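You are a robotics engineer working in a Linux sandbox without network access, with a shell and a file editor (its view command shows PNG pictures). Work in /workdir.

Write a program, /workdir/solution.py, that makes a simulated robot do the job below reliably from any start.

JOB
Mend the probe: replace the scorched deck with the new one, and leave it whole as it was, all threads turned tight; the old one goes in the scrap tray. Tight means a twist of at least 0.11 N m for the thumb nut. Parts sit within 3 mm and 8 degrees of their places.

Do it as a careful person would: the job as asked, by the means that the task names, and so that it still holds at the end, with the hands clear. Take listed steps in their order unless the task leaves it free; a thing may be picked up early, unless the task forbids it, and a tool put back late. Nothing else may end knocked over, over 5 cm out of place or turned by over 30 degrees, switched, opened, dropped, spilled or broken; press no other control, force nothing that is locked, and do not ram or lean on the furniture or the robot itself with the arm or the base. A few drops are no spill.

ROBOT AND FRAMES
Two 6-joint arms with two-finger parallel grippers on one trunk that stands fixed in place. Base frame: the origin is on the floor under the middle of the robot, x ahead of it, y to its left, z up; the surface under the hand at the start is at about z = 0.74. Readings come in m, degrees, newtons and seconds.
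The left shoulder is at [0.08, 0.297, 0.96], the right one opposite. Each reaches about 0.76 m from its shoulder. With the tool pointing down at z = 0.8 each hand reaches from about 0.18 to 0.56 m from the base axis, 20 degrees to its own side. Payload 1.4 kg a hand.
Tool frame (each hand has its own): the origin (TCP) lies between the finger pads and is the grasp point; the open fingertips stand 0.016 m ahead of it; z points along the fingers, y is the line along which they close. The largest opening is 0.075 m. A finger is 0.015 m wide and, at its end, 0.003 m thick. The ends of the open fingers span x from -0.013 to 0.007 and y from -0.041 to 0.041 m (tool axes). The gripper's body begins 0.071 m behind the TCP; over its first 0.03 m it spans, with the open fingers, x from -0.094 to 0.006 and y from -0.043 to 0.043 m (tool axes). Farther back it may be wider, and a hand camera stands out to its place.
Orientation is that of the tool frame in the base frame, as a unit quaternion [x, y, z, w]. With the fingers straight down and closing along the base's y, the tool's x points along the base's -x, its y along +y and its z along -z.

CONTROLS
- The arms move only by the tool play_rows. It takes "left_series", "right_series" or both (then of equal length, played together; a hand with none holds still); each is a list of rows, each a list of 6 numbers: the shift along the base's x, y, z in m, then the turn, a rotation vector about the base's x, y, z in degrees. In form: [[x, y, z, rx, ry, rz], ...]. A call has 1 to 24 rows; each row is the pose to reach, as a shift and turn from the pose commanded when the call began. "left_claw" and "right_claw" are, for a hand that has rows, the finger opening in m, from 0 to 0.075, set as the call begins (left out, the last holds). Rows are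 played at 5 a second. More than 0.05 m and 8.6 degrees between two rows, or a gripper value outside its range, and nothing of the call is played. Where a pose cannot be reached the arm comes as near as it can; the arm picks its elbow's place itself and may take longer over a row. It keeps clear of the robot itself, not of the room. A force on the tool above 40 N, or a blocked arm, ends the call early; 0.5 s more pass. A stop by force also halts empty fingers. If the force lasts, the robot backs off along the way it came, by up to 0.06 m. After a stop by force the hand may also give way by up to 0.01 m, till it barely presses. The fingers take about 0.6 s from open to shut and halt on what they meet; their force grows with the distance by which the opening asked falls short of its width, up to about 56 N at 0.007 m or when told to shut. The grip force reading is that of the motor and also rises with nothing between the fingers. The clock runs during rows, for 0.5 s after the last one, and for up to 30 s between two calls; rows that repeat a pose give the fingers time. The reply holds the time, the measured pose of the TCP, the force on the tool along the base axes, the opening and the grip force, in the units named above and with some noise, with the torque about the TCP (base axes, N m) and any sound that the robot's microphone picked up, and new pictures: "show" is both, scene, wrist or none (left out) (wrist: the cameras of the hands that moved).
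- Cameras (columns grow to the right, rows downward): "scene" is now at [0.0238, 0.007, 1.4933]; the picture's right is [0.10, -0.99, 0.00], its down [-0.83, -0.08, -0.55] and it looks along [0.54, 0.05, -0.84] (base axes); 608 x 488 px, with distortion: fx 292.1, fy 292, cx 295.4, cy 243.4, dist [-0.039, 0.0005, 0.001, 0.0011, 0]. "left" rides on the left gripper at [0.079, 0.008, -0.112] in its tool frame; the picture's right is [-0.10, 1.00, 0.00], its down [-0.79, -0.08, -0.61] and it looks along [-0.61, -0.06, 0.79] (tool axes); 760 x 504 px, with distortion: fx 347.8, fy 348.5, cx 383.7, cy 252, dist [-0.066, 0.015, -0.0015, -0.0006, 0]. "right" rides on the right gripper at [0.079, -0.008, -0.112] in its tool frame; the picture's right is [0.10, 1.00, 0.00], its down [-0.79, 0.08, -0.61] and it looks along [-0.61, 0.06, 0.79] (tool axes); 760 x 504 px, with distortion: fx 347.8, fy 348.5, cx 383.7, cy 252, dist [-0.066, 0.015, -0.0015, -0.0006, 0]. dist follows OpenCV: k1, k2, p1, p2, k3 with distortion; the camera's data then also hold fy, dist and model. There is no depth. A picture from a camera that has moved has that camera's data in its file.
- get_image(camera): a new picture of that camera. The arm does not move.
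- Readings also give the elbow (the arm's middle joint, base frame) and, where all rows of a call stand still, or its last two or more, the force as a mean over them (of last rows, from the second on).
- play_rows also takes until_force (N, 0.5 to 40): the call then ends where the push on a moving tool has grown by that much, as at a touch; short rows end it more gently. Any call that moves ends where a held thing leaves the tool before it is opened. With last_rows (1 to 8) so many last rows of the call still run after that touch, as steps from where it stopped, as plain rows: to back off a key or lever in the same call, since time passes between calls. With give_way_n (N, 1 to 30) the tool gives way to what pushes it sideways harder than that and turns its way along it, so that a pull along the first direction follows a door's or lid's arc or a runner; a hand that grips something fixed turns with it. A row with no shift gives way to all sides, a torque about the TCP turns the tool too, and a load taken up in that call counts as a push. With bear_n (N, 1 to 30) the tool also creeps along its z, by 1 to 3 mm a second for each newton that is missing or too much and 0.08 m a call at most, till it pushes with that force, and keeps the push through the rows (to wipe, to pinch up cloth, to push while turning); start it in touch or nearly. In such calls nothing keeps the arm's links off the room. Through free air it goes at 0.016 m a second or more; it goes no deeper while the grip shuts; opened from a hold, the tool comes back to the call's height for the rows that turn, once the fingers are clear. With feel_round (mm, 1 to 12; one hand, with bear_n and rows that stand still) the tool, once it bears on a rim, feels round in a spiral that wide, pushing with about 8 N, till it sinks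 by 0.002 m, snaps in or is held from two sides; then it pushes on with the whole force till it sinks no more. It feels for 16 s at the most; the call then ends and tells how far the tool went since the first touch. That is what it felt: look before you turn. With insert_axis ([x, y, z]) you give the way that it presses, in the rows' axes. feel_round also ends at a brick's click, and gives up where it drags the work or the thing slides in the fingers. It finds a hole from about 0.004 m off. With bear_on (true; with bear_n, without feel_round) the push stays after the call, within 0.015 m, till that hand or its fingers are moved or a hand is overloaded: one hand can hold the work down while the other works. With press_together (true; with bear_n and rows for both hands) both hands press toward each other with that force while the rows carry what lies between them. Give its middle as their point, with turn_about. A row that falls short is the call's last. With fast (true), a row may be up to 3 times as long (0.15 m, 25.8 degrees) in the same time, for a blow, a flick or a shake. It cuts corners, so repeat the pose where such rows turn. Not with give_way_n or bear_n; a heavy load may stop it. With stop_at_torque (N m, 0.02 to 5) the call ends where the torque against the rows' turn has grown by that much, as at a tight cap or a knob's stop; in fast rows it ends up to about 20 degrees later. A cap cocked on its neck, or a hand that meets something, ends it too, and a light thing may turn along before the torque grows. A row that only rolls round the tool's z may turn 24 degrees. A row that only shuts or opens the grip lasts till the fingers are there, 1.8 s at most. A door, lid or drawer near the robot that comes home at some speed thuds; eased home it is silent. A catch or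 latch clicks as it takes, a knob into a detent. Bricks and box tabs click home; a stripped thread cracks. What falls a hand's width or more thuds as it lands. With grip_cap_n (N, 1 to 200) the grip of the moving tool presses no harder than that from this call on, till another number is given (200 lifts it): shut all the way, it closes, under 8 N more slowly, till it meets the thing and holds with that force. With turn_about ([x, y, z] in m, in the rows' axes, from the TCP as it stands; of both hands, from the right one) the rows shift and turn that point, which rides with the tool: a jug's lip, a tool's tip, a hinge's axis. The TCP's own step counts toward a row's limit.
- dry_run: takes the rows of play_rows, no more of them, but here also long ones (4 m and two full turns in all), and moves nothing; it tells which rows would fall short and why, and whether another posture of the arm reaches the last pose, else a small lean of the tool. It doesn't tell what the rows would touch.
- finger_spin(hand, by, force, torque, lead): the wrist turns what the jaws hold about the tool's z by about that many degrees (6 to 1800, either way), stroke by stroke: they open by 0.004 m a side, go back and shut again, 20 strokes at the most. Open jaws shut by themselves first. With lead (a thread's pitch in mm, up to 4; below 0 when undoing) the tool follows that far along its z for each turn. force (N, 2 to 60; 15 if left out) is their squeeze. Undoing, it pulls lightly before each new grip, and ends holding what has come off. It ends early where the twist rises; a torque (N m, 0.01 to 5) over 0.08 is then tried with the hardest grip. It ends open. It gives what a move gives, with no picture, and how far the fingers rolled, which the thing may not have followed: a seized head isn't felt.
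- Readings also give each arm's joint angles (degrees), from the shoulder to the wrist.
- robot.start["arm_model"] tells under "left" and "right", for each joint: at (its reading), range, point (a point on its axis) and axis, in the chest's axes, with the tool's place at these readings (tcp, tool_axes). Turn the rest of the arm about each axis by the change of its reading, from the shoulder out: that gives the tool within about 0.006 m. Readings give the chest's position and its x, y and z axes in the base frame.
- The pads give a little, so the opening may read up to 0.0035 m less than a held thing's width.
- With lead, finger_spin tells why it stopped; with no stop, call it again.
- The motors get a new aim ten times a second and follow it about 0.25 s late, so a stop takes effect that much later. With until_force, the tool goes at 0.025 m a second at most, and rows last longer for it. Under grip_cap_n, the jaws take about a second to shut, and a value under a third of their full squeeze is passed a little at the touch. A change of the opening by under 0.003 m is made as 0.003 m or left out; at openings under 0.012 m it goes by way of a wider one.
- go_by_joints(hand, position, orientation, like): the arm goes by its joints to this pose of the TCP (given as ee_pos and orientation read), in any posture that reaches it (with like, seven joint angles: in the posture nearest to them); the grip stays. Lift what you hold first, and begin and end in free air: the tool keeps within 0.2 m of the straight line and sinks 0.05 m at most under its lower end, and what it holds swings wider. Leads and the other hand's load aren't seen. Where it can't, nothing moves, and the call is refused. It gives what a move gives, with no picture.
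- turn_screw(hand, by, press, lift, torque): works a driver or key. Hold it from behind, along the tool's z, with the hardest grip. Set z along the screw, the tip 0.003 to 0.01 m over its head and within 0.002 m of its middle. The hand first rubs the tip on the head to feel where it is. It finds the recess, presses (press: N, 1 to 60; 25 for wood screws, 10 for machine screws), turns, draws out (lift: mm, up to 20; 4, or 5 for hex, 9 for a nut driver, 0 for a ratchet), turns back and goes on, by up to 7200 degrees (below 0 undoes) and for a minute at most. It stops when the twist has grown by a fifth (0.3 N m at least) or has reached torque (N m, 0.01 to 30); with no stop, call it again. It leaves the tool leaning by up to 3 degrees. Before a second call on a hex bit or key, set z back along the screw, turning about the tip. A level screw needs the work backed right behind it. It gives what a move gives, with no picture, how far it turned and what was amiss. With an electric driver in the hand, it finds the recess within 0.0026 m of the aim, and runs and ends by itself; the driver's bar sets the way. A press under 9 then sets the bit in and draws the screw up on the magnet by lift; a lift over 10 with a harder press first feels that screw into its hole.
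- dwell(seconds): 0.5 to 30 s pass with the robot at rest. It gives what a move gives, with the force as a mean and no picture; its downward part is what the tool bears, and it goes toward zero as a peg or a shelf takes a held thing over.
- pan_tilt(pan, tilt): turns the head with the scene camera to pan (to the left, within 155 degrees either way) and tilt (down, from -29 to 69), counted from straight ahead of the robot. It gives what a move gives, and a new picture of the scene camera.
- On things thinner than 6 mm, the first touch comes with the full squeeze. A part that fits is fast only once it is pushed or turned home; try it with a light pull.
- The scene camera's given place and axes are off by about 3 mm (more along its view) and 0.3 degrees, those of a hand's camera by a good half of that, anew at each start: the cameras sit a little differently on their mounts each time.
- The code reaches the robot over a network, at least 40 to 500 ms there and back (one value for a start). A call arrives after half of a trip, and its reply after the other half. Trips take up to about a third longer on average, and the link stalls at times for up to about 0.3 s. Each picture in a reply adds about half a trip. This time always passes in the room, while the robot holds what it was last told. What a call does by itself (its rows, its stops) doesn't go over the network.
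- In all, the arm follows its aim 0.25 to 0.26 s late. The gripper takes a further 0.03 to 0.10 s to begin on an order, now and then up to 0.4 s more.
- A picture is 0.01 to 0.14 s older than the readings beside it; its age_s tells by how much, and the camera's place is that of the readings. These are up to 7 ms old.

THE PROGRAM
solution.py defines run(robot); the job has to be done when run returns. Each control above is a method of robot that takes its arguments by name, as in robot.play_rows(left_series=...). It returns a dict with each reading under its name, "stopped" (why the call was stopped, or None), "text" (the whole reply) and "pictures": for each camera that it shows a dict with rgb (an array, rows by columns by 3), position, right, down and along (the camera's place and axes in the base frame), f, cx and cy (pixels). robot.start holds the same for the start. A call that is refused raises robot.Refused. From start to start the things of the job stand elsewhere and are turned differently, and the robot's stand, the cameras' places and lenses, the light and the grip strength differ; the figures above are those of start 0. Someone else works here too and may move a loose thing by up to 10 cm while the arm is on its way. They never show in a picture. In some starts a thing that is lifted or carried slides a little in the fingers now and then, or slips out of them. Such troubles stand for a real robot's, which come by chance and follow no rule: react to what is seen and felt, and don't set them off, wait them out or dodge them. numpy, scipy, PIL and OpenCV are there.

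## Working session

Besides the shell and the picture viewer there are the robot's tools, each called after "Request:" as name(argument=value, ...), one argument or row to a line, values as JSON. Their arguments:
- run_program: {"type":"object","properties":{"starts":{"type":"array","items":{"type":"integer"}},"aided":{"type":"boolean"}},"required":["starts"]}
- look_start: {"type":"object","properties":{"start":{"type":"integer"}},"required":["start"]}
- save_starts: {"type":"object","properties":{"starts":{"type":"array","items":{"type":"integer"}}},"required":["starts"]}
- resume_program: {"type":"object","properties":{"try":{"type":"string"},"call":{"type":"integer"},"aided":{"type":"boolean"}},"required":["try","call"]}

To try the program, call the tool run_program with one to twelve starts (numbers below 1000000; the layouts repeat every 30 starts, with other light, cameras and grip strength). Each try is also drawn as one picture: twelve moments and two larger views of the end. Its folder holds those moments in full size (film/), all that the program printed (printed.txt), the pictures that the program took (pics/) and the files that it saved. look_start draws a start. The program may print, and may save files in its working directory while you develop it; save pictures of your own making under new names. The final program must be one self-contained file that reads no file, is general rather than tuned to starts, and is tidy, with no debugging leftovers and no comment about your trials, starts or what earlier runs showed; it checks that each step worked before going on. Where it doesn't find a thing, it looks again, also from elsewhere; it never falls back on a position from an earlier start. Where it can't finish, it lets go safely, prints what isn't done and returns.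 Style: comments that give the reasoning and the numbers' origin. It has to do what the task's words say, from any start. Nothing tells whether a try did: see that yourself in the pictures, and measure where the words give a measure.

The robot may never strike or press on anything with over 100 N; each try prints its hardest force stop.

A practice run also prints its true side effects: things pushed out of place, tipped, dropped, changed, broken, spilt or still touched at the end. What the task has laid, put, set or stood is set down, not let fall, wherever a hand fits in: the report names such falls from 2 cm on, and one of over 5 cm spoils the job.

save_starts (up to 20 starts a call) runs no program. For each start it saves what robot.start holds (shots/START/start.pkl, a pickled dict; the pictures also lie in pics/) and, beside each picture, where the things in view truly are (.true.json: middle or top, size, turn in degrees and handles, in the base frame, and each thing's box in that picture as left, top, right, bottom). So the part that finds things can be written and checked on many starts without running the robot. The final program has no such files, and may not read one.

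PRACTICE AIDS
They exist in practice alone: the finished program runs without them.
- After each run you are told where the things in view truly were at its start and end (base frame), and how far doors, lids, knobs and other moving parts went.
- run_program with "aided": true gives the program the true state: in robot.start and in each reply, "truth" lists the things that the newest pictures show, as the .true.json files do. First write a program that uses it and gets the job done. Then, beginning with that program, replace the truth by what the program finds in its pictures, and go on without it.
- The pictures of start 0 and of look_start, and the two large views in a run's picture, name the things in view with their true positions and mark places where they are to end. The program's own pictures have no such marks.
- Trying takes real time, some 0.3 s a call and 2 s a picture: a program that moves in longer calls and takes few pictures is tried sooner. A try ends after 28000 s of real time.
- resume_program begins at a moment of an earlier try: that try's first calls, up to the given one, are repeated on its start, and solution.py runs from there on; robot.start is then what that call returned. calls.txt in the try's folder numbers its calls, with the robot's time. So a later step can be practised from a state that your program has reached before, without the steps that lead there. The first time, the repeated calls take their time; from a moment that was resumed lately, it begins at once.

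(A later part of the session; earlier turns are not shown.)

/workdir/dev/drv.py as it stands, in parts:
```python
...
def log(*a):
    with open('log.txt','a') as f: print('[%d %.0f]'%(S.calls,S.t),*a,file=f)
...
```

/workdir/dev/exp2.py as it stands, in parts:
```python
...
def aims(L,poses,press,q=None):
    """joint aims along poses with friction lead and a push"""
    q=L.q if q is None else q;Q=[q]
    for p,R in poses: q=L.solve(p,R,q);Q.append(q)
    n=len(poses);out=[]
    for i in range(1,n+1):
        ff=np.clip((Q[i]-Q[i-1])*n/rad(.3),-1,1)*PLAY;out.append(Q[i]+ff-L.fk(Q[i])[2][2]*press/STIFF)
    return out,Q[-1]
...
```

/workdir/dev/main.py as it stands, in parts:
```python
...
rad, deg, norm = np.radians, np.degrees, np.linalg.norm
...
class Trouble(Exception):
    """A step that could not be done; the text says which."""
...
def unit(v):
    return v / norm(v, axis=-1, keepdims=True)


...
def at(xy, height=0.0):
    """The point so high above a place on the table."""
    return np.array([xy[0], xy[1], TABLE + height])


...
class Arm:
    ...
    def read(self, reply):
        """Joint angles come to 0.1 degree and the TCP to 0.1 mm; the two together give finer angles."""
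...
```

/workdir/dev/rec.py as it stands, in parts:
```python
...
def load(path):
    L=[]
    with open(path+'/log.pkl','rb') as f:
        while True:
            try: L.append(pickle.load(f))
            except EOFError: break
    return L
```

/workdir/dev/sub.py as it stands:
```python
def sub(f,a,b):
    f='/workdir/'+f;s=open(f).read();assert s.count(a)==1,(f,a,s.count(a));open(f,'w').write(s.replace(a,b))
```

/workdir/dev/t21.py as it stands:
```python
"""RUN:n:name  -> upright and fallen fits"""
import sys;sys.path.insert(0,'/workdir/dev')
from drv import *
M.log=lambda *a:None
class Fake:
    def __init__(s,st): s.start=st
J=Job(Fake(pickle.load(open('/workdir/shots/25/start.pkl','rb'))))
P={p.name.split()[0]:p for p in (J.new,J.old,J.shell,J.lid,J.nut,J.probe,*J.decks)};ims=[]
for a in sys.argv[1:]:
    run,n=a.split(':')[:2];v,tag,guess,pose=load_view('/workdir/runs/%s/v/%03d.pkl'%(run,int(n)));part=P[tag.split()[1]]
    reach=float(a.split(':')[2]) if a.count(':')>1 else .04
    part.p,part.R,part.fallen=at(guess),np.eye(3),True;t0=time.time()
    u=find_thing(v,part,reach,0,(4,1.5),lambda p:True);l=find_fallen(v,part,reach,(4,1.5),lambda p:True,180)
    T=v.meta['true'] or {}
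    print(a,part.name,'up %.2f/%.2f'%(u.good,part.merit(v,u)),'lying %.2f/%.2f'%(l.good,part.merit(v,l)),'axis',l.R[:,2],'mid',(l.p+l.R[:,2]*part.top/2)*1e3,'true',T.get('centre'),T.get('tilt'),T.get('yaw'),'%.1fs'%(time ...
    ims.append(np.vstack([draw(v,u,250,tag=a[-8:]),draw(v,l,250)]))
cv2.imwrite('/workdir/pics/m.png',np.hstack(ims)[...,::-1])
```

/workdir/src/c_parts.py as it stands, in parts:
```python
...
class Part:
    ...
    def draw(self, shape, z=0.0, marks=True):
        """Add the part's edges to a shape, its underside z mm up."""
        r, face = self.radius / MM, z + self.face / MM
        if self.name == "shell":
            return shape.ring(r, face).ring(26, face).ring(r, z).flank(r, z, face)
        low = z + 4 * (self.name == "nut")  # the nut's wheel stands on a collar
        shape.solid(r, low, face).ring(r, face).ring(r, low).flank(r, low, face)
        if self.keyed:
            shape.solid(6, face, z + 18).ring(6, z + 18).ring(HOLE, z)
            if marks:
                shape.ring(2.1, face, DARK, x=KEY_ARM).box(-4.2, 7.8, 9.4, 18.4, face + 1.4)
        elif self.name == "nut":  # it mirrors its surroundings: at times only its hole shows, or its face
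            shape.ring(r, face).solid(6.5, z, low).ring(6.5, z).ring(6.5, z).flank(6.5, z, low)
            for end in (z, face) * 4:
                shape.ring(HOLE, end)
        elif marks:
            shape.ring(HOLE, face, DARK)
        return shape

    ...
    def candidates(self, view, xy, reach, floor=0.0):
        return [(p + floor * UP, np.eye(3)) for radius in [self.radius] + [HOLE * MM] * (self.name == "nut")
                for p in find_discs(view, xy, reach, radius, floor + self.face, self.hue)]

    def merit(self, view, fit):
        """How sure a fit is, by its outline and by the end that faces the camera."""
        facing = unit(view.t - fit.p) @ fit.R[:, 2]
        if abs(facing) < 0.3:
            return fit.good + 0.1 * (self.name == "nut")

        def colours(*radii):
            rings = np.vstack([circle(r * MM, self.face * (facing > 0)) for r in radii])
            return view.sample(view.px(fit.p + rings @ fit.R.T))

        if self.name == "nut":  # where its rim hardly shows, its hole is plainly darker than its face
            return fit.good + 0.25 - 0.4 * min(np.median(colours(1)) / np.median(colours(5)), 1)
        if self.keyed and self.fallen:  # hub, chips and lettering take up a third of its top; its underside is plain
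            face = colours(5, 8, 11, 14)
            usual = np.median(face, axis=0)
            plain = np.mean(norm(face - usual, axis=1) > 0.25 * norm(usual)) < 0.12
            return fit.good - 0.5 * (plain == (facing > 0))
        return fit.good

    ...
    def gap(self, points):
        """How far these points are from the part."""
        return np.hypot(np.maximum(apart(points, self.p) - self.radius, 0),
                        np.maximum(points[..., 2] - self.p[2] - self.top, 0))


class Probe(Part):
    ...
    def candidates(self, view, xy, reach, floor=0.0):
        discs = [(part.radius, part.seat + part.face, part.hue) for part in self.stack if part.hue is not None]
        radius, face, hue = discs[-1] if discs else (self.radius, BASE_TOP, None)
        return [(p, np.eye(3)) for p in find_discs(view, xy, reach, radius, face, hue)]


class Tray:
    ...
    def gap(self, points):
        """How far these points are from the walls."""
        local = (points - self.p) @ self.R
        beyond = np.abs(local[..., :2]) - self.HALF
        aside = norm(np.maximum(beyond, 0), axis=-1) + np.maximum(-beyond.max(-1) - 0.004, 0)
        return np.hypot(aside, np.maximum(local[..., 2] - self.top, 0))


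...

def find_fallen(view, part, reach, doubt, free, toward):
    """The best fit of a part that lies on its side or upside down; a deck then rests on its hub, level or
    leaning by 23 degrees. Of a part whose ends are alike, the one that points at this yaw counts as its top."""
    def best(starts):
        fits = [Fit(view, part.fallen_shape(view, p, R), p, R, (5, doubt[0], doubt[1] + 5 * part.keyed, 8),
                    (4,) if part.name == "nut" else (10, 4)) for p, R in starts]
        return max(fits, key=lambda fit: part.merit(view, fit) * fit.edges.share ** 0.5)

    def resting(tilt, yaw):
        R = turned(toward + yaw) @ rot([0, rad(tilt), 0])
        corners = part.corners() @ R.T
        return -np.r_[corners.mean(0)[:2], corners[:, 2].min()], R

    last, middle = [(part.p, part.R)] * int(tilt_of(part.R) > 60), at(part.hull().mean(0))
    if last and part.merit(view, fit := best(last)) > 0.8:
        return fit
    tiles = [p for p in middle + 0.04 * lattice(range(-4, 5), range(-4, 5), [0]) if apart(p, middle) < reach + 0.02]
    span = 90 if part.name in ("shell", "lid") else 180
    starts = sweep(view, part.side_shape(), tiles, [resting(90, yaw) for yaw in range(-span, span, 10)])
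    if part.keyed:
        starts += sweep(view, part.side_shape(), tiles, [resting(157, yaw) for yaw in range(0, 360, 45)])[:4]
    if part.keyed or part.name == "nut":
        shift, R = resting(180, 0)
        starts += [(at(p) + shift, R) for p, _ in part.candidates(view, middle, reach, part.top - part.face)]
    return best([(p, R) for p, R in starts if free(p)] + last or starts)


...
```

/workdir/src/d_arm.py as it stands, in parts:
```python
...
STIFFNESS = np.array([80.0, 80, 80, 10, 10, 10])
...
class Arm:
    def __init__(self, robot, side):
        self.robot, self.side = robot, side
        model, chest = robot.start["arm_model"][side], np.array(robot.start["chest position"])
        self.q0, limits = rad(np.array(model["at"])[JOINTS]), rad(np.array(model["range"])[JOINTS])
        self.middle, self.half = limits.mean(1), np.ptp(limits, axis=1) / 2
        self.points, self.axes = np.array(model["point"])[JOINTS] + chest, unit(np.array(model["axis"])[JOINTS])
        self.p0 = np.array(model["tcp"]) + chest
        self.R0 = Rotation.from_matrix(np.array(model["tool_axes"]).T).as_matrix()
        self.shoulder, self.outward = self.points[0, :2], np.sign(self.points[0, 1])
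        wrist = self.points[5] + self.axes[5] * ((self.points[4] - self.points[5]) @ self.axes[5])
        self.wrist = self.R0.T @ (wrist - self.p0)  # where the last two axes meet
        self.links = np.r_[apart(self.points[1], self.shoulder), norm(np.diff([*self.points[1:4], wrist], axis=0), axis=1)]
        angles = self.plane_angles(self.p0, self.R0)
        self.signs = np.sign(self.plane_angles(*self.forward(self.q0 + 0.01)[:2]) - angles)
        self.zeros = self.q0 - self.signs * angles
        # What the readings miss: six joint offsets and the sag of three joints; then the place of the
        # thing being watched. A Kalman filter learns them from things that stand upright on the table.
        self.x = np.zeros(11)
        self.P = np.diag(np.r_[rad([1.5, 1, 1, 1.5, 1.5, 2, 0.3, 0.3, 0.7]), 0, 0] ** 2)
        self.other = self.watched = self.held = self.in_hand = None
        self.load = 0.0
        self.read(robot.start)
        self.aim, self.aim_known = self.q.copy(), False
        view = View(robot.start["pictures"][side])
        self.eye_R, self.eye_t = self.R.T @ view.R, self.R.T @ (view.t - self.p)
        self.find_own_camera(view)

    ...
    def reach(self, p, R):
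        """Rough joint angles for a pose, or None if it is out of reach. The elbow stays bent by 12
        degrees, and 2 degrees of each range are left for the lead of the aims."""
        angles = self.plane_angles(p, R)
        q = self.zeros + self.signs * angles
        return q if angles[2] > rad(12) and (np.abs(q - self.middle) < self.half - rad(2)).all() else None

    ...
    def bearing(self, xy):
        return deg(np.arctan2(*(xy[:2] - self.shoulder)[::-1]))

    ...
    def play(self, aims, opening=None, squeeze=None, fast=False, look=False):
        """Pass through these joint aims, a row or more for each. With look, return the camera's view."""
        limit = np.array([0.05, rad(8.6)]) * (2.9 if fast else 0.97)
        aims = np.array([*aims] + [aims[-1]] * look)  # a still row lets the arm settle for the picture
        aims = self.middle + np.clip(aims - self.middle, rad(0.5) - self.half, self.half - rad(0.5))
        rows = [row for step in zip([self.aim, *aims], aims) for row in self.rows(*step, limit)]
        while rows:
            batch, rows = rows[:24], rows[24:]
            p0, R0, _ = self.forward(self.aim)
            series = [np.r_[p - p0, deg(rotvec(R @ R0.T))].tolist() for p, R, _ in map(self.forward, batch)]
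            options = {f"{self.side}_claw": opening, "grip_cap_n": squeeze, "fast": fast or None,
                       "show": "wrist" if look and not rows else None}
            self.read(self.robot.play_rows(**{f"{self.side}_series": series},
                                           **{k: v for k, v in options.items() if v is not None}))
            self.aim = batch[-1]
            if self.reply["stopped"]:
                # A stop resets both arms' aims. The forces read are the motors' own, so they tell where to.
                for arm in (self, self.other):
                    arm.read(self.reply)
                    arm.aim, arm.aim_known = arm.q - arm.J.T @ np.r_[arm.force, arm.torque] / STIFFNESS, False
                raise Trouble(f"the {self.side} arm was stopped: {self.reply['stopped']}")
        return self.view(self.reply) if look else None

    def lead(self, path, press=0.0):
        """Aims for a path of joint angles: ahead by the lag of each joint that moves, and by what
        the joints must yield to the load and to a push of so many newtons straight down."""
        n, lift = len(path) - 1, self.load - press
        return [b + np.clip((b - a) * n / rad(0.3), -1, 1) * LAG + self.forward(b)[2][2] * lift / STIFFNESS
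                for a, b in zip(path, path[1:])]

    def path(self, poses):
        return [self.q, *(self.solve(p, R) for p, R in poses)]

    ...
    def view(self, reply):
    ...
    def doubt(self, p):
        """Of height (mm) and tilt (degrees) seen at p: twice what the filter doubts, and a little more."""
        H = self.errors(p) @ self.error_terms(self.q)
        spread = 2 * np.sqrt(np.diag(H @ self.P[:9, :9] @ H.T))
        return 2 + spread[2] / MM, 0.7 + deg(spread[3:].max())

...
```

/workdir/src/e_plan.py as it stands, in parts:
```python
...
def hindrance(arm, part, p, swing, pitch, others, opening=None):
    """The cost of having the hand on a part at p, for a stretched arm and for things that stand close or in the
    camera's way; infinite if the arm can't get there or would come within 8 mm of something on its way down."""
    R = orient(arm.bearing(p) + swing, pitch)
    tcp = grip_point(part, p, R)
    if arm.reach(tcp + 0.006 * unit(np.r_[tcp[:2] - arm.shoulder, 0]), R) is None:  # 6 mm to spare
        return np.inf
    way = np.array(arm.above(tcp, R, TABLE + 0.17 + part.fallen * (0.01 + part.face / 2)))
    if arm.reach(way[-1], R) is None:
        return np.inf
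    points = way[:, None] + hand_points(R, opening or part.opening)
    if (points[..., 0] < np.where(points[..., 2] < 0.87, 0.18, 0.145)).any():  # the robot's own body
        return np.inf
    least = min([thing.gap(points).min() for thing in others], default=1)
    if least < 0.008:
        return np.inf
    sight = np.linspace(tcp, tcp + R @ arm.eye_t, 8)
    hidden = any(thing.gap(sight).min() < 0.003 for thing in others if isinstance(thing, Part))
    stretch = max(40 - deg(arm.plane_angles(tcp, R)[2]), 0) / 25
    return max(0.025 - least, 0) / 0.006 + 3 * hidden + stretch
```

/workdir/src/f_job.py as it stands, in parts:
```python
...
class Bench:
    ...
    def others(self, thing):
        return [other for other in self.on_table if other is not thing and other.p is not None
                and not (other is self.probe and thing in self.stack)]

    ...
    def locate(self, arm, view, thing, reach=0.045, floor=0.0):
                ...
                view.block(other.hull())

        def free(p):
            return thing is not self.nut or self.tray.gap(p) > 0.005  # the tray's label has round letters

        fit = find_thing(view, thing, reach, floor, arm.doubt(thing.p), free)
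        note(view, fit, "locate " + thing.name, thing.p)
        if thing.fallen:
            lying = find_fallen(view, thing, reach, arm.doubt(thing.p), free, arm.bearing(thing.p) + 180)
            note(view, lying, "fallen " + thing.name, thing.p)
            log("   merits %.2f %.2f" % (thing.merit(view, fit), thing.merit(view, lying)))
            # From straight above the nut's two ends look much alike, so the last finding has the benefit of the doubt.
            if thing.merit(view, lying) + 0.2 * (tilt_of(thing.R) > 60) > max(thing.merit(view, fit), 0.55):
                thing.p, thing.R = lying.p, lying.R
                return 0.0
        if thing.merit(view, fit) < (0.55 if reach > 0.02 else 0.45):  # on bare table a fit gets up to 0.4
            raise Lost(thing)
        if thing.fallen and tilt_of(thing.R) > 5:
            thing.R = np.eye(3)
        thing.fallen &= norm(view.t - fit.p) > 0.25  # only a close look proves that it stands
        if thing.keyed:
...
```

```bash
cd /workdir && cat > dev/fl.sh <<'E'
#!/bin/sh
sed -n '/DROPTEST/,$p' /workdir/runs/$1/log.txt | grep -vE "slide|RISE|#[0-9]+ (lid|nut) \[" | cut -c1-175 | grep -E "DROPTEST|RIGHT|LAY|RESULT|TROUBLE|fallen|dropped|merits|!!|SKIP|shut" | awk '/merits/{printf "%s\n", $4" "$5; next} {printf "%s%s", $0, (/#.*fallen/ ? " " : "\n")}' | sed -E 's/ +/ /g; s/d \[[^]]*\] //; s/([0-9]\.[0-9])[0-9]{3,}/\1/g; s/ yaw -?[0-9]+//g; s/ share [0-9.]+//'
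E
chmod +x dev/fl.sh; dev/fl.sh 035_start28 | head -90; echo; dev/fl.sh 035_start29
```

```text
[64 159] DROPTEST nut 0.02 80
[71 173] shut nut [0.11 1.19 0.15] 0.0
[79 191] TROUBLE dropped on purpose
[82 195] #51 fallen nut [346. 45.2 754.2] tilt 179.5 good 0.85 1.00 1.00
[82 195] RIGHT nut left 20 0 [345.64 45.35 740.75] [0. 0. 1.] cost 0.2
[83 197] #53 fallen nut [348.1 46.3 754.2] tilt 179.6 good 0.89 0.97 1.04
[83 197] RIGHT nut left 70 49 [348.08 46.31 740.71] [-0.01 -0. -1. ] cost 10.6
[84 199] #55 fallen nut [347.7 46.8 754.3] tilt 179.2 good 0.86 0.98 1.02
[85 200] #57 fallen nut [348.3 46.1 754.7] tilt 178.8 good 0.85 0.96 1.00
[94 216] #59 fallen nut [349.1 45. 754.1] tilt 178.7 good 0.80 0.99 0.92
[102 235] #61 fallen nut [349.1 45. 754.2] tilt 178.4 good 0.87 0.79 0.99
[108 259] #63 fallen nut [349.3 45.4 753.4] tilt 178.5 good 0.84 0.85 0.96
[109 262] shut nut [ 13.52 45.87 -227.26] 0.0
[110 263] TROUBLE the fingers missed the nut
[111 265] RIGHT nut left -70 -32 [349.17 45.26 739.92] [-0.02 -0.02 -1. ] cost 10.5
[113 273] #65 fallen nut [347.2 46.5 755.2] tilt 178.5 good 1.00 1.25 1.25
[114 275] #67 fallen nut [346.9 46.1 755.5] tilt 178.1 good 1.00 1.25 1.25
[116 277] #69 fallen nut [346.5 45.7 755.5] tilt 178.4 good 0.98 1.25 1.23
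[117 279] shut nut [-1.43 1.19 -3.01] 0.0
[117 279] LAY nut left 70 51.68 145.1 [380. 80. 740.] cost 1.2
[123 293] #73 fallen nut [383.7 62.2 753.6] tilt 90.0 good 0.93 | true err [-2. -2. 19.] tilt 90 0.57 0.98
[123 293] RIGHT nut left 70.5 0 [389.46 66.2 747.09] [0.82 0.58 0. ] cost 4.9
[125 299] #75 fallen nut [383.1 63.1 752.8] tilt 89.9 good 0.73 | true err [-3. -1. 18.] tilt 90 0.48 0.82
[126 300] #77 fallen nut [383.3 63.3 751.9] tilt 89.9 good 0.70 | true err [-3. -1. 17.] tilt 90 0.42 0.77
[128 304] #79 fallen nut [383. 63.4 752.1] tilt 89.9 good 0.69 | true err [-3. -1. 17.] tilt 90 0.44 0.79
[129 306] shut nut [-2.1 0.33 0.58] 0.0
[129 306] LAY nut left -70 -1.7 88.2 [380. 80. 740.] cost 1.0
[135 319] #83 fallen nut [380.8 88.6 753.9] tilt 89.8 good 0.77 | true err [ 4. 10. 19.] tilt 90 0.37 0.96
[135 319] RIGHT nut left -69.3 -32 [379.17 81.79 747.42] [-0.24 -0.97 0. ] cost 1.7
[137 324] #85 fallen nut [381.2 89.9 754.7] tilt 90.1 good 0.72 | true err [ 4. 11. 20.] tilt 90 0.47 0.82
[138 326] #87 fallen nut [380.8 89.8 752.5] tilt 91.0 good 0.72 | true err [ 4. 11. 17.] tilt 90 0.40 0.82
[140 328] #89 fallen nut [381.5 88.7 751.3] tilt 91.6 good 0.78 | true err [ 5. 10. 16.] tilt 90 0.36 0.88
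[141 331] shut nut [-1.27 -1.08 -1.83] 0.0
[141 331] LAY nut left 70 49.0 58.5 [380. 80. 740.] cost 0.4
[143 339] !! ['heard: thud', 'stopped in row 24 (left hand): the held thing left the tool; the commanded pose is now the measured one'] stopped in row 24 (left hand): the h
[143 339] TROUBLE the left arm was stopped: stopped in row 24 (left hand): the held thing left the tool; the commanded pose is now the measured one
[149 348] #92 fallen nut [315.8 82.7 751.5] tilt 89.9 good 0.45 | true err [-8. 9. 11.] tilt 180 0.81 0.55
[149 348] RIGHT nut left -70 -32 [327.01 78.45 740.37] [0. 0. 1.] cost 0.8
[150 354] #94 fallen nut [324.8 76.4 754.5] tilt 179.4 good 0.97 | true err [ 1. 2. 14.] tilt 180 1.22 1.21
[150 354] RESULT nut (0.02, 80) ok tilt 180 in stack False 195s
[150 354] DROPTEST nut 0.005 70
[172 390] shut nut [-2.01 2.37 -3.5 ] 0.0
[172 390] SKIP no spot
[177 402] DROPTEST rod nut 0.02 0.001
[199 435] shut nut [ 2.39 -1.94 -2.62] 0.0
[205 445] TROUBLE the nut is not where it was
[208 450] DROPTEST rod nut 0.02 0.001
[224 474] shut nut [ 2.57 -0.69 -3.43] 0.0
[231 485] TROUBLE the nut is not where it was
[234 490] DROPTEST rod nut 0.02 0.001
[255 521] shut nut [-1.76 1.59 2.96] 0.0
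[260 530] TROUBLE the nut is not where it was
[263 534] DROPTEST rod nut 0.02 0.001
[278 558] shut nut [ 2.24 -0.67 -2.66] 0.0
[294 583] shut nut [-0.95 0.14 -0.05] 0.0
[299 594] TROUBLE dropped on purpose
[302 598] #143 dropped nut [304.2 158.9 851.3] tilt 0.2 good 0.73 | true err [ 0. 4. -1.] tilt 180
[302 598] RESULT nut (0.02, 0.001) ok tilt 180 in stack True 196s
[306 611] TROUBLE the nut is not on the rod
[322 647] TROUBLE the nut is not on the rod
[338 685] shut probe [ 0.95 -0.36 1.48] 0.0
[342 697] TROUBLE the other hand does not see the probe
[354 719] TROUBLE the nut is not on the rod
[357 723] TROUBLE the nut is not on the rod
[360 727] TROUBLE the nut is not on the rod

[135 282] DROPTEST rod camera deck 0.02 0.001
[141 292] shut camera deck [ 1.38 -0.38 -0.31] 0.0
[146 304] TROUBLE dropped on purpose
[149 308] #128 dropped camera deck [347.7 317.1 787.9] tilt 0.1 good 0.85 | true err [-0. -2. -0.] tilt 0
[149 308] RESULT camera deck (0.02, 0.001) ok tilt 0 in stack True 26s
[154 316] shut camera deck [ 1.23 -0.61 1.47] 0.0
[163 332] DROPTEST rod camera deck 0.01 0.004
[170 343] shut camera deck [-0.09 -1.58 -0.23] 0.0
[175 355] TROUBLE dropped on purpose
[178 359] #155 dropped camera deck [337.3 317.1 793.6] tilt 0.7 good 0.64 | true err [107. -1. 100.] tilt 69
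[179 361] #157 fallen camera deck [368.6 368.8 765. ] tilt 91.8 good 0.18 | true err [139. 51. 71.] tilt 69 0.00 0.18
[179 361] #159 fallen camera deck [366.5 206.4 765. ] tilt 90.6 good 0.53 | true err [ 136. -112. 71.] tilt 69 0.24 0.53
[182 370] #162 fallen camera deck [294.4 377.1 765.5] tilt 88.1 good 0.35 | true err [62. 60. 71.] tilt 69 0.00 0.35
[182 370] #164 fallen camera deck [337. 185. 758.5] tilt 154.6 good 0.58 | true err [ 105. -132. 65.] tilt 69 0.24 0.58
[182 370] TROUBLE the camera deck has fallen over and can't be stood up
[183 374] TROUBLE the camera deck has fallen over and can't be stood up
[184 376] TROUBLE the camera deck has fallen over and can't be stood up
[185 377] TROUBLE the camera deck has fallen over and can't be stood up
[186 379] TROUBLE the camera deck has fallen over and can't be stood up
[186 379] RESULT camera deck (0.01, 0.004) FAILED the camera deck has fallen over and can't be stood up tilt 69 in stack False 47s
```

```bash
cd /workdir && sed -n '/RIGHT nut left 70 49/,/missed/p' runs/035_start28/log.txt | cut -c1-200 | head -24; python3 - <<'E'
import pickle,numpy as np
np.set_printoptions(precision=3,suppress=True,linewidth=200)
f=open('/workdir/runs/035_start28/calls.pkl','rb')
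while True:
    try: n,name,kw,r=pickle.load(f)
    except EOFError: break
    if 82<=n<=96:
        s=kw.get('left_series');print(n,name,list(kw)[:1],len(s) if s else '',np.array(s[-1]) if s else '',np.array(r['left_ee_pos']),np.array(r['left_joint angles']),np.array(r['left_force']),'| R',np.array(r['right_ee_pos']))
E
```

```text
[83 197] RIGHT nut left 70 49 [348.08  46.31 740.71] [-0.01 -0.   -1.  ] cost 10.6
[84 199]     #54 locate nut [347.3  46.9 740.2] d [ -0.8   0.5 -14. ] tilt 0.2 yaw 0 good 0.80 share 1.00 
[84 199]     #55 fallen nut [347.7  46.8 754.3] d [-0.5  0.4  0. ] tilt 179.2 yaw -42 good 0.86 share 1.00 
[84 199]    merits 0.98 1.02
[85 200]     #56 locate nut [348.1  46.1 740.4] d [  0.4  -0.6 -13.8] tilt 0.2 yaw 0 good 0.79 share 1.00 
[85 200]     #57 fallen nut [348.3  46.1 754.7] d [ 0.6 -0.6  0.4] tilt 178.8 yaw -42 good 0.85 share 1.00 
[85 200]    merits 0.96 1.00
[94 216]     #58 locate nut [348.1  44.7 741.7] d [ -0.1  -1.4 -13. ] tilt 0.1 yaw 0 good 0.86 share 1.00 
[94 216]     #59 fallen nut [349.1  45.  754.1] d [ 0.8 -1.1 -0.6] tilt 178.7 yaw -41 good 0.80 share 1.00 
[94 216]    merits 0.99 0.92
[102 235]     #60 locate nut [347.9  44.6 740.1] d [ -1.2  -0.4 -14. ] tilt 0.2 yaw -41 good 0.66 share 1.00 
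[102 235]     #61 fallen nut [349.1  45.  754.2] d [-0.   0.   0.1] tilt 178.4 yaw -41 good 0.87 share 1.00 
[102 235]    merits 0.79 0.99
[108 259]     #62 locate nut [347.9  44.9 740.6] d [ -1.2  -0.1 -13.6] tilt 0.2 yaw -0 good 0.72 share 1.00 
[108 259]     #63 fallen nut [349.3  45.4 753.4] d [ 0.2  0.4 -0.7] tilt 178.5 yaw -41 good 0.84 share 1.00 
[108 259]    merits 0.85 0.96
[109 262]    shut nut [  13.52   45.87 -227.26] 0.0
[110 263] TROUBLE the fingers missed the nut
82 play_rows ['left_series'] 11 [ -0.075   0.033  -0.012  -4.124 -12.903 -71.506] [0.333 0.041 0.977] [33.4 33.4  0.  65.1 87.  79.6 56.2] [ 1.9 -0.7 -0.5] | R [ 0.249 -0.46   0.98 ]
83 play_rows ['left_series'] 24 [ 0.072 -0.029 -0.129  1.364  1.894 25.52 ] [0.339 0.034 0.983] [32.9 33.3  0.  63.7 87.6 78.7 65.4] [ 0.   1.1 -0.6] | R [ 0.249 -0.46   0.98 ]
84 play_rows ['left_series'] 21 [ -0.001   0.002  -0.006   6.736 -49.321  47.532] [0.339 0.034 0.984] [32.9 33.2  0.  63.7 87.7 78.6 66.7] [ 1.5 -0.4 -1.1] | R [ 0.249 -0.46   0.98 ]
85 play_rows ['left_series'] 18 [-0.001  0.    -0.029 -0.001 -0.518  0.108] [0.34  0.034 0.986] [32.7 32.9  0.  63.7 87.6 78.5 66.8] [ 1.7 -1.2  0.9] | R [ 0.249 -0.46   0.98 ]
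86 play_rows ['left_series'] 24 [ 0.001 -0.002  0.054  0.224  0.722 -0.179] [0.34  0.034 0.987] [32.8 32.8  0.  63.7 87.7 78.5 66.9] [ 0.8 -0.3  0.3] | R [ 0.249 -0.46   0.98 ]
87 play_rows ['left_series'] 10 [-0.001  0.003 -0.074 -0.014 -0.002 -0.01 ] [0.339 0.035 0.919] [32.5 32.1  0.  80.1 71.6 78.4 67. ] [ 0.3 -1.5  0.2] | R [ 0.249 -0.46   0.98 ]
88 play_rows ['left_series'] 24 [ 0.     0.     0.     0.005 -0.007  0.001] [0.347 0.026 0.997] [32.9 32.8  0.  61.1 87.3 78.2 67.8] [ 0.1  0.8 -0.3] | R [ 0.249 -0.46   0.98 ]
89 play_rows ['left_series'] 24 [ 0.004 -0.008  0.106  0.025 -0.021 -0.024] [0.346 0.026 0.997] [33.  32.8  0.  61.1 87.6 78.2 67.8] [-3.6  2.5 -2. ] | R [ 0.249 -0.46   0.98 ]
90 play_rows ['left_series'] 14 [-0.004  0.008 -0.106 -0.01  -0.002 -0.   ] [0.342 0.03  0.893] [32.9 32.8  0.  85.1 64.1 78.2 67.9] [ 1.4 -1.   0.7] | R [ 0.249 -0.46   0.98 ]
91 play_rows ['left_series'] 20 [ 0.     0.    -0.    -0.026  0.039  0.023] [0.347 0.018 1.005] [33.6 32.7  0.  59.6 87.5 77.6 68.7] [-3.4  2.2 -1.9] | R [ 0.249 -0.46   0.98 ]
92 play_rows ['left_series'] 24 [ 0.004 -0.01   0.098  0.006  0.034  0.02 ] [0.349 0.017 1.009] [33.7 32.7  0.  58.7 87.6 77.6 69.1] [ 3.3 -2.3  1. ] | R [ 0.249 -0.46   0.98 ]
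93 play_rows ['left_series'] 13 [-0.004  0.01  -0.098 -0.033  0.006 -0.024] [0.34  0.024 0.911] [33.5 30.1  0.  85.2 64.3 77.5 69.1] [ 1.9 -0.7  0.6] | R [ 0.249 -0.46   0.98 ]
94 play_rows ['left_series'] 2 [0. 0. 0. 0. 0. 0.] [0.34  0.024 0.911] [33.5 30.   0.  85.2 64.3 77.5 69.1] [ 1.1 -0.6  0.3] | R [ 0.249 -0.46   0.98 ]
95 play_rows ['left_series'] 23 [ 0.001 -0.001 -0.001 -0.031  0.045 -0.004] [0.345 0.006 1.024] [35.  31.2  0.  57.5 87.2 77.3 70.5] [-3.3  1.8 -2.5] | R [ 0.249 -0.46   0.98 ]
96 play_rows ['left_series'] 24 [ 0.003 -0.018  0.127  0.049  0.044  0.062] [0.344 0.006 1.025] [35.1 31.3  0.  57.1 87.5 77.3 70.6] [-1.9  2.3 -1.4] | R [ 0.249 -0.46   0.98 ]
```

```bash
cd /workdir && sed -n '/DROPTEST nut 0.02/,/RIGHT nut left 20/p' runs/035_start28/log.txt | cut -c1-160 | head -20; python3 - <<'E'
import pickle,numpy as np
from scipy.spatial.transform import Rotation as Ro
np.set_printoptions(precision=3,suppress=True,linewidth=200)
f=open('/workdir/runs/035_start28/calls.pkl','rb');P=None
while True:
    try: n,name,kw,r=pickle.load(f)
    except EOFError: break
    s=kw.get('left_series')
    if n==60: P=np.array(r['left_ee_pos']);Q=Ro.from_quat(r['left_orientation'])
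    elif P is not None and s: P=P+s[-1][:3];Q=Ro.from_rotvec(s[-1][3:],degrees=True)*Q
    if 64<=n<=85 or 108<=n<=114:
        print(n,name,list(kw)[0][:5],len(s) if s else '','cmd-act',(P-r['left_ee_pos'])*1e3//1,'%.0f'%np.degrees((Q*Ro.from_quat(r['left_orientation']).inv()).magnitude()),np.array(r['left_ee_pos']),np.array(r['left_joint angles']),'R',np.array(r['right_ee_pos']),r['left_opening'],r['right_opening'])
E
```

```text
[64 159] DROPTEST nut 0.02 80
[64 159] PICK nut left 95 44 [304.06  51.78 742.63] cost 3.3
[66 166]     #46 locate nut [303.7  52.1 743.2] d [-0.3  0.3  0.5] tilt 0.2 yaw -15 good 0.94 share 1.00 | true err [-0.  4.  3.] yaw 179 tilt 0
[67 167]     #47 locate nut [304.9  50.5 741.7] d [ 0.2 -0.1 -0.4] tilt 0.3 yaw 0 good 0.87 share 1.00 | true err [1. 3. 2.] yaw -166 tilt 0
[70 171]     #48 locate nut [305.4  50.7 741. ] d [ 0.3  0.6 -0.2] tilt 0.3 yaw 0 good 0.87 share 1.00 | true err [1. 3. 1.] yaw -166 tilt 0
[71 173]    shut nut [0.11 1.19 0.15] 0.0228
[71 173]     #49 held nut [306.1  49.8 741. ] d [ 0.4 -0.2  0.1] tilt 0.4 yaw -15 good 0.93 share 0.69 | true err [2. 2. 1.] yaw 178 tilt 0
[79 191] TROUBLE dropped on purpose
[82 195]     #50 locate nut [345.6  45.4 740.3] d [32.  14.1  0.3] tilt 0.2 yaw 0 good 0.84 share 1.00 
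[82 195]     #51 fallen nut [346.   45.2 754.2] d [32.3 14.  14.2] tilt 179.5 yaw -47 good 0.85 share 1.00 
[82 195]    merits 1.00 1.00
[82 195] RIGHT nut left 20 0 [345.64  45.35 740.75] [0. 0. 1.] cost 0.2
64 play_rows left_ 3 cmd-act [ 0. -3.  1.] 0 [0.298 0.049 0.793] [44.7 37.9  0.  98.6 44.5 87.2  3.6] R [ 0.248 -0.46   0.98 ] 0.0436 0.0749
65 play_rows left_ 4 cmd-act [-2.  0.  3.] 0 [0.299 0.048 0.905] [44.7 29.   0.  85.5 66.7 87.2  3.4] R [ 0.248 -0.46   0.98 ] 0.0436 0.0749
66 play_rows left_ 23 cmd-act [ -2.   2. -12.] 0 [0.295 0.048 0.804] [ 58.8  37.3   0.  100.6  60.2 127.7 117.1] R [ 0.248 -0.46   0.98 ] 0.0436 0.0749
67 play_rows left_ 3 cmd-act [ -2.   3. -12.] 0 [0.295 0.049 0.775] [ 58.9  41.4   0.  101.6  55.4 128.  117.3] R [ 0.248 -0.46   0.98 ] 0.0436 0.0749
68 play_rows left_ 4 cmd-act [  0.  -3. -10.] 1 [0.296 0.049 0.755] [ 58.8  44.3   0.  102.   52.  128.  117.5] R [ 0.248 -0.46   0.98 ] 0.0436 0.0749
69 play_rows left_ 4 cmd-act [ 1. -2. -9.] 1 [0.297 0.047 0.754] [ 58.8  44.4   0.  101.8  51.9 128.  117.5] R [ 0.248 -0.46   0.98 ] 0.0436 0.0749
70 play_rows left_ 2 cmd-act [ 0. -1. -9.] 1 [0.297 0.047 0.754] [ 58.8  44.4   0.  101.7  51.9 128.  117.4] R [ 0.249 -0.46   0.98 ] 0.0436 0.0749
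71 play_rows left_ 6 cmd-act [-2.  1. -7.] 1 [0.297 0.046 0.754] [ 58.8  44.4   0.  101.7  51.9 128.1 117.5] R [ 0.249 -0.46   0.98 ] 0.0228 0.0749
72 play_rows left_ 6 cmd-act [-1. -3.  2.] 2 [0.297 0.048 0.909] [ 58.7  28.6   0.   88.8  81.1 128.2 117.3] R [ 0.249 -0.46   0.98 ] 0.0228 0.0749
73 play_rows left_ 10 cmd-act [ -3.   3. -39.] 1 [0.309 0.031 0.839] [ 59.1  25.1   0.  110.3  40.9 130.9  85.8] R [ 0.249 -0.46   0.98 ] 0.0228 0.0749
74 play_rows left_ 12 cmd-act [ -1.   2. -34.] 2 [0.327 0.033 0.833] [27.5 55.7  0.  72.5 75.9 59.6 49.8] R [ 0.249 -0.46   0.98 ] 0.0228 0.0749
75 play_rows left_ 3 cmd-act [ -1.   1. -39.] 1 [0.328 0.034 0.814] [27.4 57.9  0.  72.9 73.3 59.6 50. ] R [ 0.249 -0.46   0.98 ] 0.0228 0.0749
76 play_rows left_ 5 cmd-act [ -1.   1. -37.] 1 [0.328 0.034 0.813] [27.4 58.1  0.  72.9 73.2 59.6 50. ] R [ 0.249 -0.46   0.98 ] 0.0746 0.0749
77 play_rows left_ 4 cmd-act [  2.   3. -25.] 1 [0.343 0.04  0.882] [25.9 54.7  0.  62.8 87.6 60.3 48.4] R [ 0.249 -0.46   0.98 ] 0.0746 0.0749
78 play_rows left_ 4 cmd-act [ -2.   0. -30.] 1 [0.34  0.04  0.945] [32.2 34.5  0.  70.9 80.7 78.6 60.3] R [ 0.249 -0.46   0.98 ] 0.0746 0.0749
79 play_rows left_ 5 cmd-act [ -2.   0. -29.] 1 [0.34  0.04  0.943] [32.4 34.4  0.  71.3 80.3 79.1 60.7] R [ 0.249 -0.46   0.98 ] 0.0 0.0749
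80 dwell secon  cmd-act [ -2.   0. -29.] 1 [0.34  0.04  0.943] [32.4 34.4  0.  71.3 80.3 79.1 60.7] R [ 0.249 -0.46   0.98 ] 0.0 0.0749
81 play_rows left_ 3 cmd-act [ -3.   0. -32.] 1 [0.341 0.041 0.968] [32.4 34.4  0.  65.6 85.9 79.1 60.6] R [ 0.249 -0.46   0.98 ] 0.0436 0.0749
82 play_rows left_ 11 cmd-act [-69.  31. -52.] 67 [0.333 0.041 0.977] [33.4 33.4  0.  65.1 87.  79.6 56.2] R [ 0.249 -0.46   0.98 ] 0.0746 0.0749
83 play_rows left_ 24 cmd-act [  -3.   10. -188.] 51 [0.339 0.034 0.983] [32.9 33.3  0.  63.7 87.6 78.7 65.4] R [ 0.249 -0.46   0.98 ] 0.0459 0.0749
84 play_rows left_ 21 cmd-act [  -4.   12. -195.] 57 [0.339 0.034 0.984] [32.9 33.2  0.  63.7 87.7 78.6 66.7] R [ 0.249 -0.46   0.98 ] 0.0429 0.0749
85 play_rows left_ 18 cmd-act [  -6.   13. -226.] 58 [0.34  0.034 0.986] [32.7 32.9  0.  63.7 87.6 78.5 66.8] R [ 0.249 -0.46   0.98 ] 0.0429 0.0749
108 play_rows left_ 2 cmd-act [  -2.   27. -152.] 56 [0.338 0.019 0.892] [33.9 26.2  0.  95.7 51.6 76.8 70.3] R [ 0.249 -0.46   0.98 ] 0.0429 0.0749
109 play_rows left_ 13 cmd-act [   1.   25. -107.] 45 [ 0.334 -0.006  0.992] [25.6 43.   0.  69.6 87.1 34.7 55.4] R [ 0.249 -0.46   0.98 ] 0.0 0.0749
110 play_rows left_ 8 cmd-act [-2.  1. -8.] 0 [ 0.334 -0.007  0.994] [25.6 43.3  0.  69.4 87.4 33.8 55.1] R [ 0.249 -0.46   0.98 ] 0.0436 0.0749
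111 dwell secon  cmd-act [-2.  1. -8.] 0 [ 0.334 -0.007  0.993] [25.6 43.3  0.  69.4 87.4 33.8 55.1] R [ 0.249 -0.46   0.98 ] 0.0436 0.0749
112 play_rows left_ 24 cmd-act [-3.  1. -9.] 2 [0.287 0.08  0.903] [ 51.1  41.5   0.   74.   87.1  96.9 -24.4] R [ 0.249 -0.46   0.98 ] 0.0436 0.0749
113 play_rows left_ 12 cmd-act [ -3.   3. -13.] 1 [0.339 0.045 0.803] [ 56.8  59.4   0.   69.   74.  113.2 -44.9] R [ 0.249 -0.46   0.98 ] 0.0436 0.0749
114 play_rows left_ 3 cmd-act [ -4.   2. -14.] 1 [0.337 0.048 0.776] [ 56.8  61.7   0.   71.2  69.4 113.1 -45. ] R [ 0.249 -0.46   0.98 ] 0.0436 0.0749
```

```bash
cd /workdir && sed -n '73,75p;83,84p' runs/035_start28/calls.txt | cut -c1-300; python3 - <<'E'
import pickle,numpy as np,glob,collections
np.set_printoptions(precision=3,suppress=True,linewidth=200)
f=open('/workdir/runs/035_start28/calls.pkl','rb');base=None
while True:
    try: n,name,kw,r=pickle.load(f)
    except EOFError: break
    if n==72: base=set(r);t=r['time_s']
    if n in (73,77,82,83,84,85,87):
        print(n,'dt %.1f'%(r['time_s']-t),{k:r[k] for k in r if k not in base and k!='truth'},r['stopped'])
        if n in (73,82): print(np.array(kw['left_series']))
    t=r.get('time_s')
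E
```

```text
73 177.8 s play_rows
74 180.8 s play_rows
75 182.1 s play_rows
83 197.4 s play_rows
84 199.1 s play_rows
73 dt 2.6 {'left hand out of reach, approached as far as the arm can': "row 10 (row 10: the arm would meet the robot's body; short by 0.026 m and 0.0 degrees)"} None
[[  0.001  -0.002  -0.008   0.025   0.409  -5.742]
 [  0.004  -0.005  -0.008  -0.486   0.477 -10.786]
 [  0.006  -0.009  -0.008  -0.721   0.255 -15.8  ]
 [  0.009  -0.011  -0.007  -0.673  -0.24  -20.753]
 [  0.012  -0.014  -0.006  -0.334  -0.993 -25.616]
 [  0.012  -0.014  -0.009  -0.267  -0.277 -25.15 ]
 [  0.011  -0.012  -0.039   0.244   0.208 -25.15 ]
 [  0.011  -0.012  -0.063   0.243   0.208 -25.15 ]
 [  0.01   -0.011  -0.088   0.243   0.207 -25.15 ]
 [  0.01   -0.011  -0.112   0.242   0.207 -25.15 ]]
77 dt 1.4 {} None
82 dt 1.0 {'left hand out of reach, approached as far as the arm can': 'row 2 (row 2: joint 4 at its end (1 is at the shoulder); short by 0.008 m and 2.0 degrees)'} None
[[ -0.005   0.001   0.012  -0.455  -1.323  -4.207]
 [ -0.011   0.002   0.023  -0.872  -2.63   -8.417]
 [ -0.021   0.005   0.019  -1.493  -4.166 -16.269]
 [ -0.031   0.008   0.015  -2.054  -5.632 -24.132]
 [ -0.04    0.011   0.011  -2.554  -7.029 -32.007]
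 [ -0.048   0.015   0.007  -2.994  -8.354 -39.892]
 [ -0.056   0.019   0.002  -3.372  -9.606 -47.785]
 [ -0.063   0.024  -0.002  -3.687 -10.783 -55.686]
 [ -0.069   0.028  -0.007  -3.939 -11.883 -63.593]
 [ -0.075   0.033  -0.012  -4.124 -12.903 -71.506]
 [ -0.075   0.033  -0.012  -4.124 -12.903 -71.506]]
83 dt 2.3 {'left hand out of reach, approached as far as the arm can': 'row 2 (row 2: joint 4 at its end (1 is at the shoulder); short by 0.009 m and 6.0 degrees)'} None
84 dt 1.7 {'left hand out of reach, approached as far as the arm can': 'row 1 (row 1: joint 4 at its end (1 is at the shoulder); short by 0.02 m and 6.0 degrees)'} None
85 dt 1.2 {'left hand out of reach, approached as far as the arm can': 'row 1 (row 1: joint 4 at its end (1 is at the shoulder); short by 0.014 m and 7.0 degrees)'} None
87 dt 2.6 {} None
```

```bash
cd /workdir && python3 - <<'E'
import pickle,numpy as np,glob,collections
keys=collections.Counter()
for d in sorted(glob.glob('runs/0[23]*')):
    try: f=open(d+'/calls.pkl','rb');L=open(d+'/log.txt').read().split('\n')
    except: continue
    k=0
    while True:
        try: n,name,kw,r=pickle.load(f)
        except EOFError: break
        keys.update(r.keys())
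        for key in r:
            if 'reach' in key:
                k+=1
                if k<5:
                    st=[l for l in L if ('STEP' in l or 'PICK' in l or 'PARK' in l or 'SCRAP' in l or 'LAY' in l or 'RIGHT' in l) and int(l[1:].split()[0])<n]
                    print(d[5:],n,key[:5],r[key][:110],'of',len(kw.get(key.split()[0]+'_series',[])),'|',st[-1].split('] ')[1][:40] if st else '')
    if k>4: print('   ...',k)
print({k:v for k,v in keys.items() if v<5000})
E
```

```text
022_start13 196 left  row 20 (row 20: the arm would meet the robot's body; short by 0.003 m and 0.0 degrees) of 23 | PARK new deck left 0 [305. 305. 740.
022_start13 197 left  row 11 (row 11: the arm would meet the robot's body; short by 0.005 m and 0.0 degrees) of 14 | PARK new deck left 0 [305. 305. 740.
025_start16 388 left  row 21 (row 21: the arm would meet the robot's body; short by 0.023 m and 4.0 degrees) of 24 | STEP 22 tighten the nut wall 1050
025_start16 411 right row 7 (row 7: the arm would meet the other arm; short by 0.0 m and 4.0 degrees) of 11 | STEP 22 tighten the nut wall 1050
025_start16 425 left  row 1 (row 1: the arm would meet the other arm; short by 0.024 m and 3.0 degrees) of 6 | STEP 22 tighten the nut wall 1050
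025_start16 426 right row 1 (row 1: the arm would meet the other arm; short by 0.003 m and 8.0 degrees) of 16 | STEP 22 tighten the nut wall 1050
   ... 22
026_start16 403 right row 9 (row 9: the arm would meet the other arm; short by 0.001 m and 11.0 degrees) of 11 | STEP 22 tighten the nut wall 859
026_start16 404 right row 2 (row 2: the arm would meet the other arm; short by 0.008 m and 1.0 degrees) of 3 | STEP 22 tighten the nut wall 859
026_start16 418 right row 1 (row 1: joint 6 at its end (1 is at the shoulder); short by 0.002 m and 6.0 degrees) of 5 | STEP 22 tighten the nut wall 859
026_start16 419 right row 1 (row 1: joint 6 at its end (1 is at the shoulder); short by 0.005 m and 6.0 degrees) of 4 | STEP 22 tighten the nut wall 859
   ... 19
034_start26 48 left  row 7 (row 7: the arm would meet the robot's body; short by 0.003 m and 0.0 degrees) of 8 | PICK probe left -20 27 [285.21 272.22 73
035_start28 73 left  row 10 (row 10: the arm would meet the robot's body; short by 0.026 m and 0.0 degrees) of 10 | PICK nut left 95 44 [304.06  51.78 742.6
035_start28 82 left  row 2 (row 2: joint 4 at its end (1 is at the shoulder); short by 0.008 m and 2.0 degrees) of 11 | PICK nut left 95 44 [304.06  51.78 742.6
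035_start28 83 left  row 2 (row 2: joint 4 at its end (1 is at the shoulder); short by 0.009 m and 6.0 degrees) of 24 | RIGHT nut left 20 0 [345.64  45.35 740.7
035_start28 84 left  row 1 (row 1: joint 4 at its end (1 is at the shoulder); short by 0.02 m and 6.0 degrees) of 21 | RIGHT nut left 70 49 [348.08  46.31 740.
   ... 16
{"right joints allow a turn about the tool's z of": 1794, 'left_mean force': 3146, 'right_mean force': 3146, 'left hand out of reach, approached as far as the arm can': 25, 'heard': 6, 'stopped in row 5 (left hand)': 4, 'the left forearm leant on something, up to 9 N': 1, 'right hand out of reach, approached as far as the arm can': 35, 'stopped in row 6 (right hand)': 1, 'stopped in row 4 (right hand)': 1, 'stops so far': 32, 'stopped in row 10 (left hand)': 2, 'stopped in row 9 (left hand)': 1, 'stopped in row 16 (left hand)': 1, 'stopped in row 6 (left hand)': 2, 'stopped in row 24 (left hand)': 1}
```

```bash
cd /workdir && PYTHONPATH=dev python3 - <<'E'
from sub import sub
sub('src/d_arm.py','''            if self.reply["stopped"]:
                # A stop resets both arms' aims. The forces read are the motors' own, so they tell where to.
                for arm in (self, self.other):
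                    arm.read(self.reply)
                    arm.aim, arm.aim_known = arm.q - arm.J.T @ np.r_[arm.force, arm.torque] / STIFFNESS, False
                raise Trouble(f"the {self.side} arm was stopped: {self.reply['stopped']}")
        return self.view(self.reply) if look else None
''','''            if self.reply["stopped"]:
                self.guess_aim(self.reply)
                self.other.guess_aim(self.reply)
                raise Trouble(f"the {self.side} arm was stopped: {self.reply['stopped']}")
            if any("out of reach" in name for name in self.reply):  # the call has ended at a row that fell short
                log("   !! SHORT", [v for k, v in self.reply.items() if "out of reach" in k])
                self.guess_aim(self.reply)
                self.barred.append(aims[-1])
                if rows or np.abs(aims[-1] - self.q).max() > rad(5):
                    raise Trouble(f"the {self.side} arm can't get there")
        return self.view(self.reply) if look else None

    def guess_aim(self, reply):
        """A call that ends early resets the aim. The forces read are the motors' own, so they tell where to."""
        self.read(reply)
        self.aim, self.aim_known = self.q - self.J.T @ np.r_[self.force, self.torque] / STIFFNESS, False
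''')
sub('src/d_arm.py','''        self.load = 0.0
        self.read(robot.start)''','''        self.load, self.barred = 0.0, []
        self.read(robot.start)''')
sub('src/e_plan.py','''    if arm.reach(tcp + 0.006 * unit(np.r_[tcp[:2] - arm.shoulder, 0]), R) is None:  # 6 mm to spare
        return np.inf
''','''    q = arm.reach(tcp + 0.006 * unit(np.r_[tcp[:2] - arm.shoulder, 0]), R)  # 6 mm to spare
    if q is None or any(np.abs(q - barred).max() < rad(12) for barred in arm.barred):
        return np.inf
''')
sub('src/c_parts.py','''        if self.name == "nut":  # where its rim hardly shows, its hole is plainly darker than its face
            return fit.good + 0.25 - 0.4 * min(np.median(colours(1)) / np.median(colours(5)), 1)
''','''        if self.name == "nut":
            # Where its rim hardly shows, its hole is plainly darker than its face. Its underside has all the
            # edges of its top and the collar's too, so it wins a tie.
            hole = min(np.median(colours(1)) / np.median(colours(5)), 1)
            return fit.good + 0.25 - 0.4 * hole + 0.1 * (facing < 0)
''')
sub('src/c_parts.py','''def find_fallen(view, part, reach, doubt, free, toward):''','''def find_fallen(view, part, reach, doubt, free, hint, toward):''')
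sub('src/c_parts.py','''    leaning by 23 degrees. Of a part whose ends are alike, the one that points at this yaw counts as its top."""''','''    leaning by 23 degrees. hint: where it would stand, if it did. Of a part whose ends are alike, the one
    that points toward this yaw counts as its top."""''')
sub('src/c_parts.py','''        starts += [(at(p) + shift, R) for p, _ in part.candidates(view, middle, reach, part.top - part.face)]
''','''        places = [p for p, _ in part.candidates(view, middle, reach, part.top - part.face)]
        starts += [(at(p) + shift, R) for p in (hint, *places)]
''')
sub('src/f_job.py','''free, arm.bearing(thing.p) + 180)''','''free, fit.p, arm.bearing(thing.p) + 180)''')
sub('src/f_job.py','''        def free(p):
            return thing is not self.nut or self.tray.gap(p) > 0.005  # the tray's label has round letters
''','''        def free(p):  # the tray's label has round letters, like the nut's hole
            return all(other.gap(at(p)) > 0.005 for other in self.others(thing)
                       if other is not self.tray or thing is self.nut)
''')
sub('src/f_job.py','''            # From straight above the nut's two ends look much alike, so the last finding has the benefit of the doubt.
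''','''            # A part that was last seen lying has the benefit of the doubt.
''')
E
sed -i 's/lambda p:True,180)/lambda p:True,u.p,180)/' dev/t21.py; ./build.sh;  python3 dev/t21.py 035_start28:{51,53,59,65,69,73,75,79,83,89,92,94} 034_start27:{145,149,143,144} 033_start25:{49,50,52} | cut -c1-110
```

```text
035_start28:51 nut up 0.85/1.02 lying 0.83/1.08 axis [-0.01 -0.01 -1.  ] mid [345.9   45.13 747.16] true None 
035_start28:53 nut up 0.82/0.98 lying 0.87/1.12 axis [-0.01 -0.01 -1.  ] mid [348.1   46.31 747.01] true None 
035_start28:59 nut up 0.85/0.98 lying 0.81/1.03 axis [-0.   -0.02 -1.  ] mid [349.07  44.91 747.01] true None 
035_start28:65 nut up 1.00/1.25 lying 1.00/1.35 axis [ 0.   -0.01 -1.  ] mid [347.18  46.36 748.31] true None 
035_start28:69 nut up 1.00/1.25 lying 0.98/1.33 axis [ 0.01 -0.01 -1.  ] mid [346.61  45.6  748.56] true None 
035_start28:73 nut up 0.54/0.57 lying 0.94/1.09 axis [0.82 0.58 0.  ] mid [389.4   66.17 753.65] true [0.386, 
035_start28:75 nut up 0.54/0.46 lying 0.74/0.93 axis [ 0.82  0.58 -0.  ] mid [389.16  67.37 751.82] true [0.38
035_start28:79 nut up 0.43/0.45 lying 0.68/0.88 axis [ 0.8  0.6 -0. ] mid [389.15  67.98 751.07] true [0.386, 
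035_start28:83 nut up 0.59/0.44 lying 0.76/1.05 axis [-0.25 -0.97  0.  ] mid [378.76  81.37 752.78] true [0.37
035_start28:89 nut up 0.49/0.34 lying 0.67/0.77 axis [-0.24 -0.97 -0.02] mid [374.54  83.26 754.8 ] true [0.37
035_start28:92 nut up 0.66/0.81 lying 0.90/1.17 axis [-0.01  0.01 -1.  ] mid [327.84  77.25 746.66] true [0.32
035_start28:94 nut up 0.97/1.21 lying 0.97/1.31 axis [ 0.01 -0.   -1.  ] mid [324.91  76.35 747.49] true [0.32
034_start27:145 nut up 0.63/0.48 lying 0.27/0.40 axis [-0.01 -0.   -1.  ] mid [408.37 175.21 746.73] true [0.3
034_start27:149 nut up 0.66/0.51 lying 0.43/0.43 axis [ 0.  0. -1.] mid [408.21 183.95 751.73] true [0.399, 0.
034_start27:143 nut up 0.86/0.93 lying 0.43/0.60 axis [ 0.   -0.01 -1.  ] mid [406.43 181.16 739.61] true [0.3
034_start27:144 nut up 0.91/0.88 lying 0.41/0.42 axis [-0.   -0.01 -1.  ] mid [407.88 183.5  750.43] true [0.3
033_start25:49 nut up 0.86/0.95 lying 0.50/0.68 axis [-0.02  0.   -1.  ] mid [376.94 198.95 750.38] true [0.38
033_start25:50 nut up 0.96/1.13 lying 0.33/0.34 axis [-0.01  0.   -1.  ] mid [375.95 197.   751.75] true [0.38
033_start25:52 nut up 0.72/0.89 lying 0.41/0.67 axis [-0. -0. -1.] mid [381.99 198.95 745.48] true [0.387, 0.2
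```

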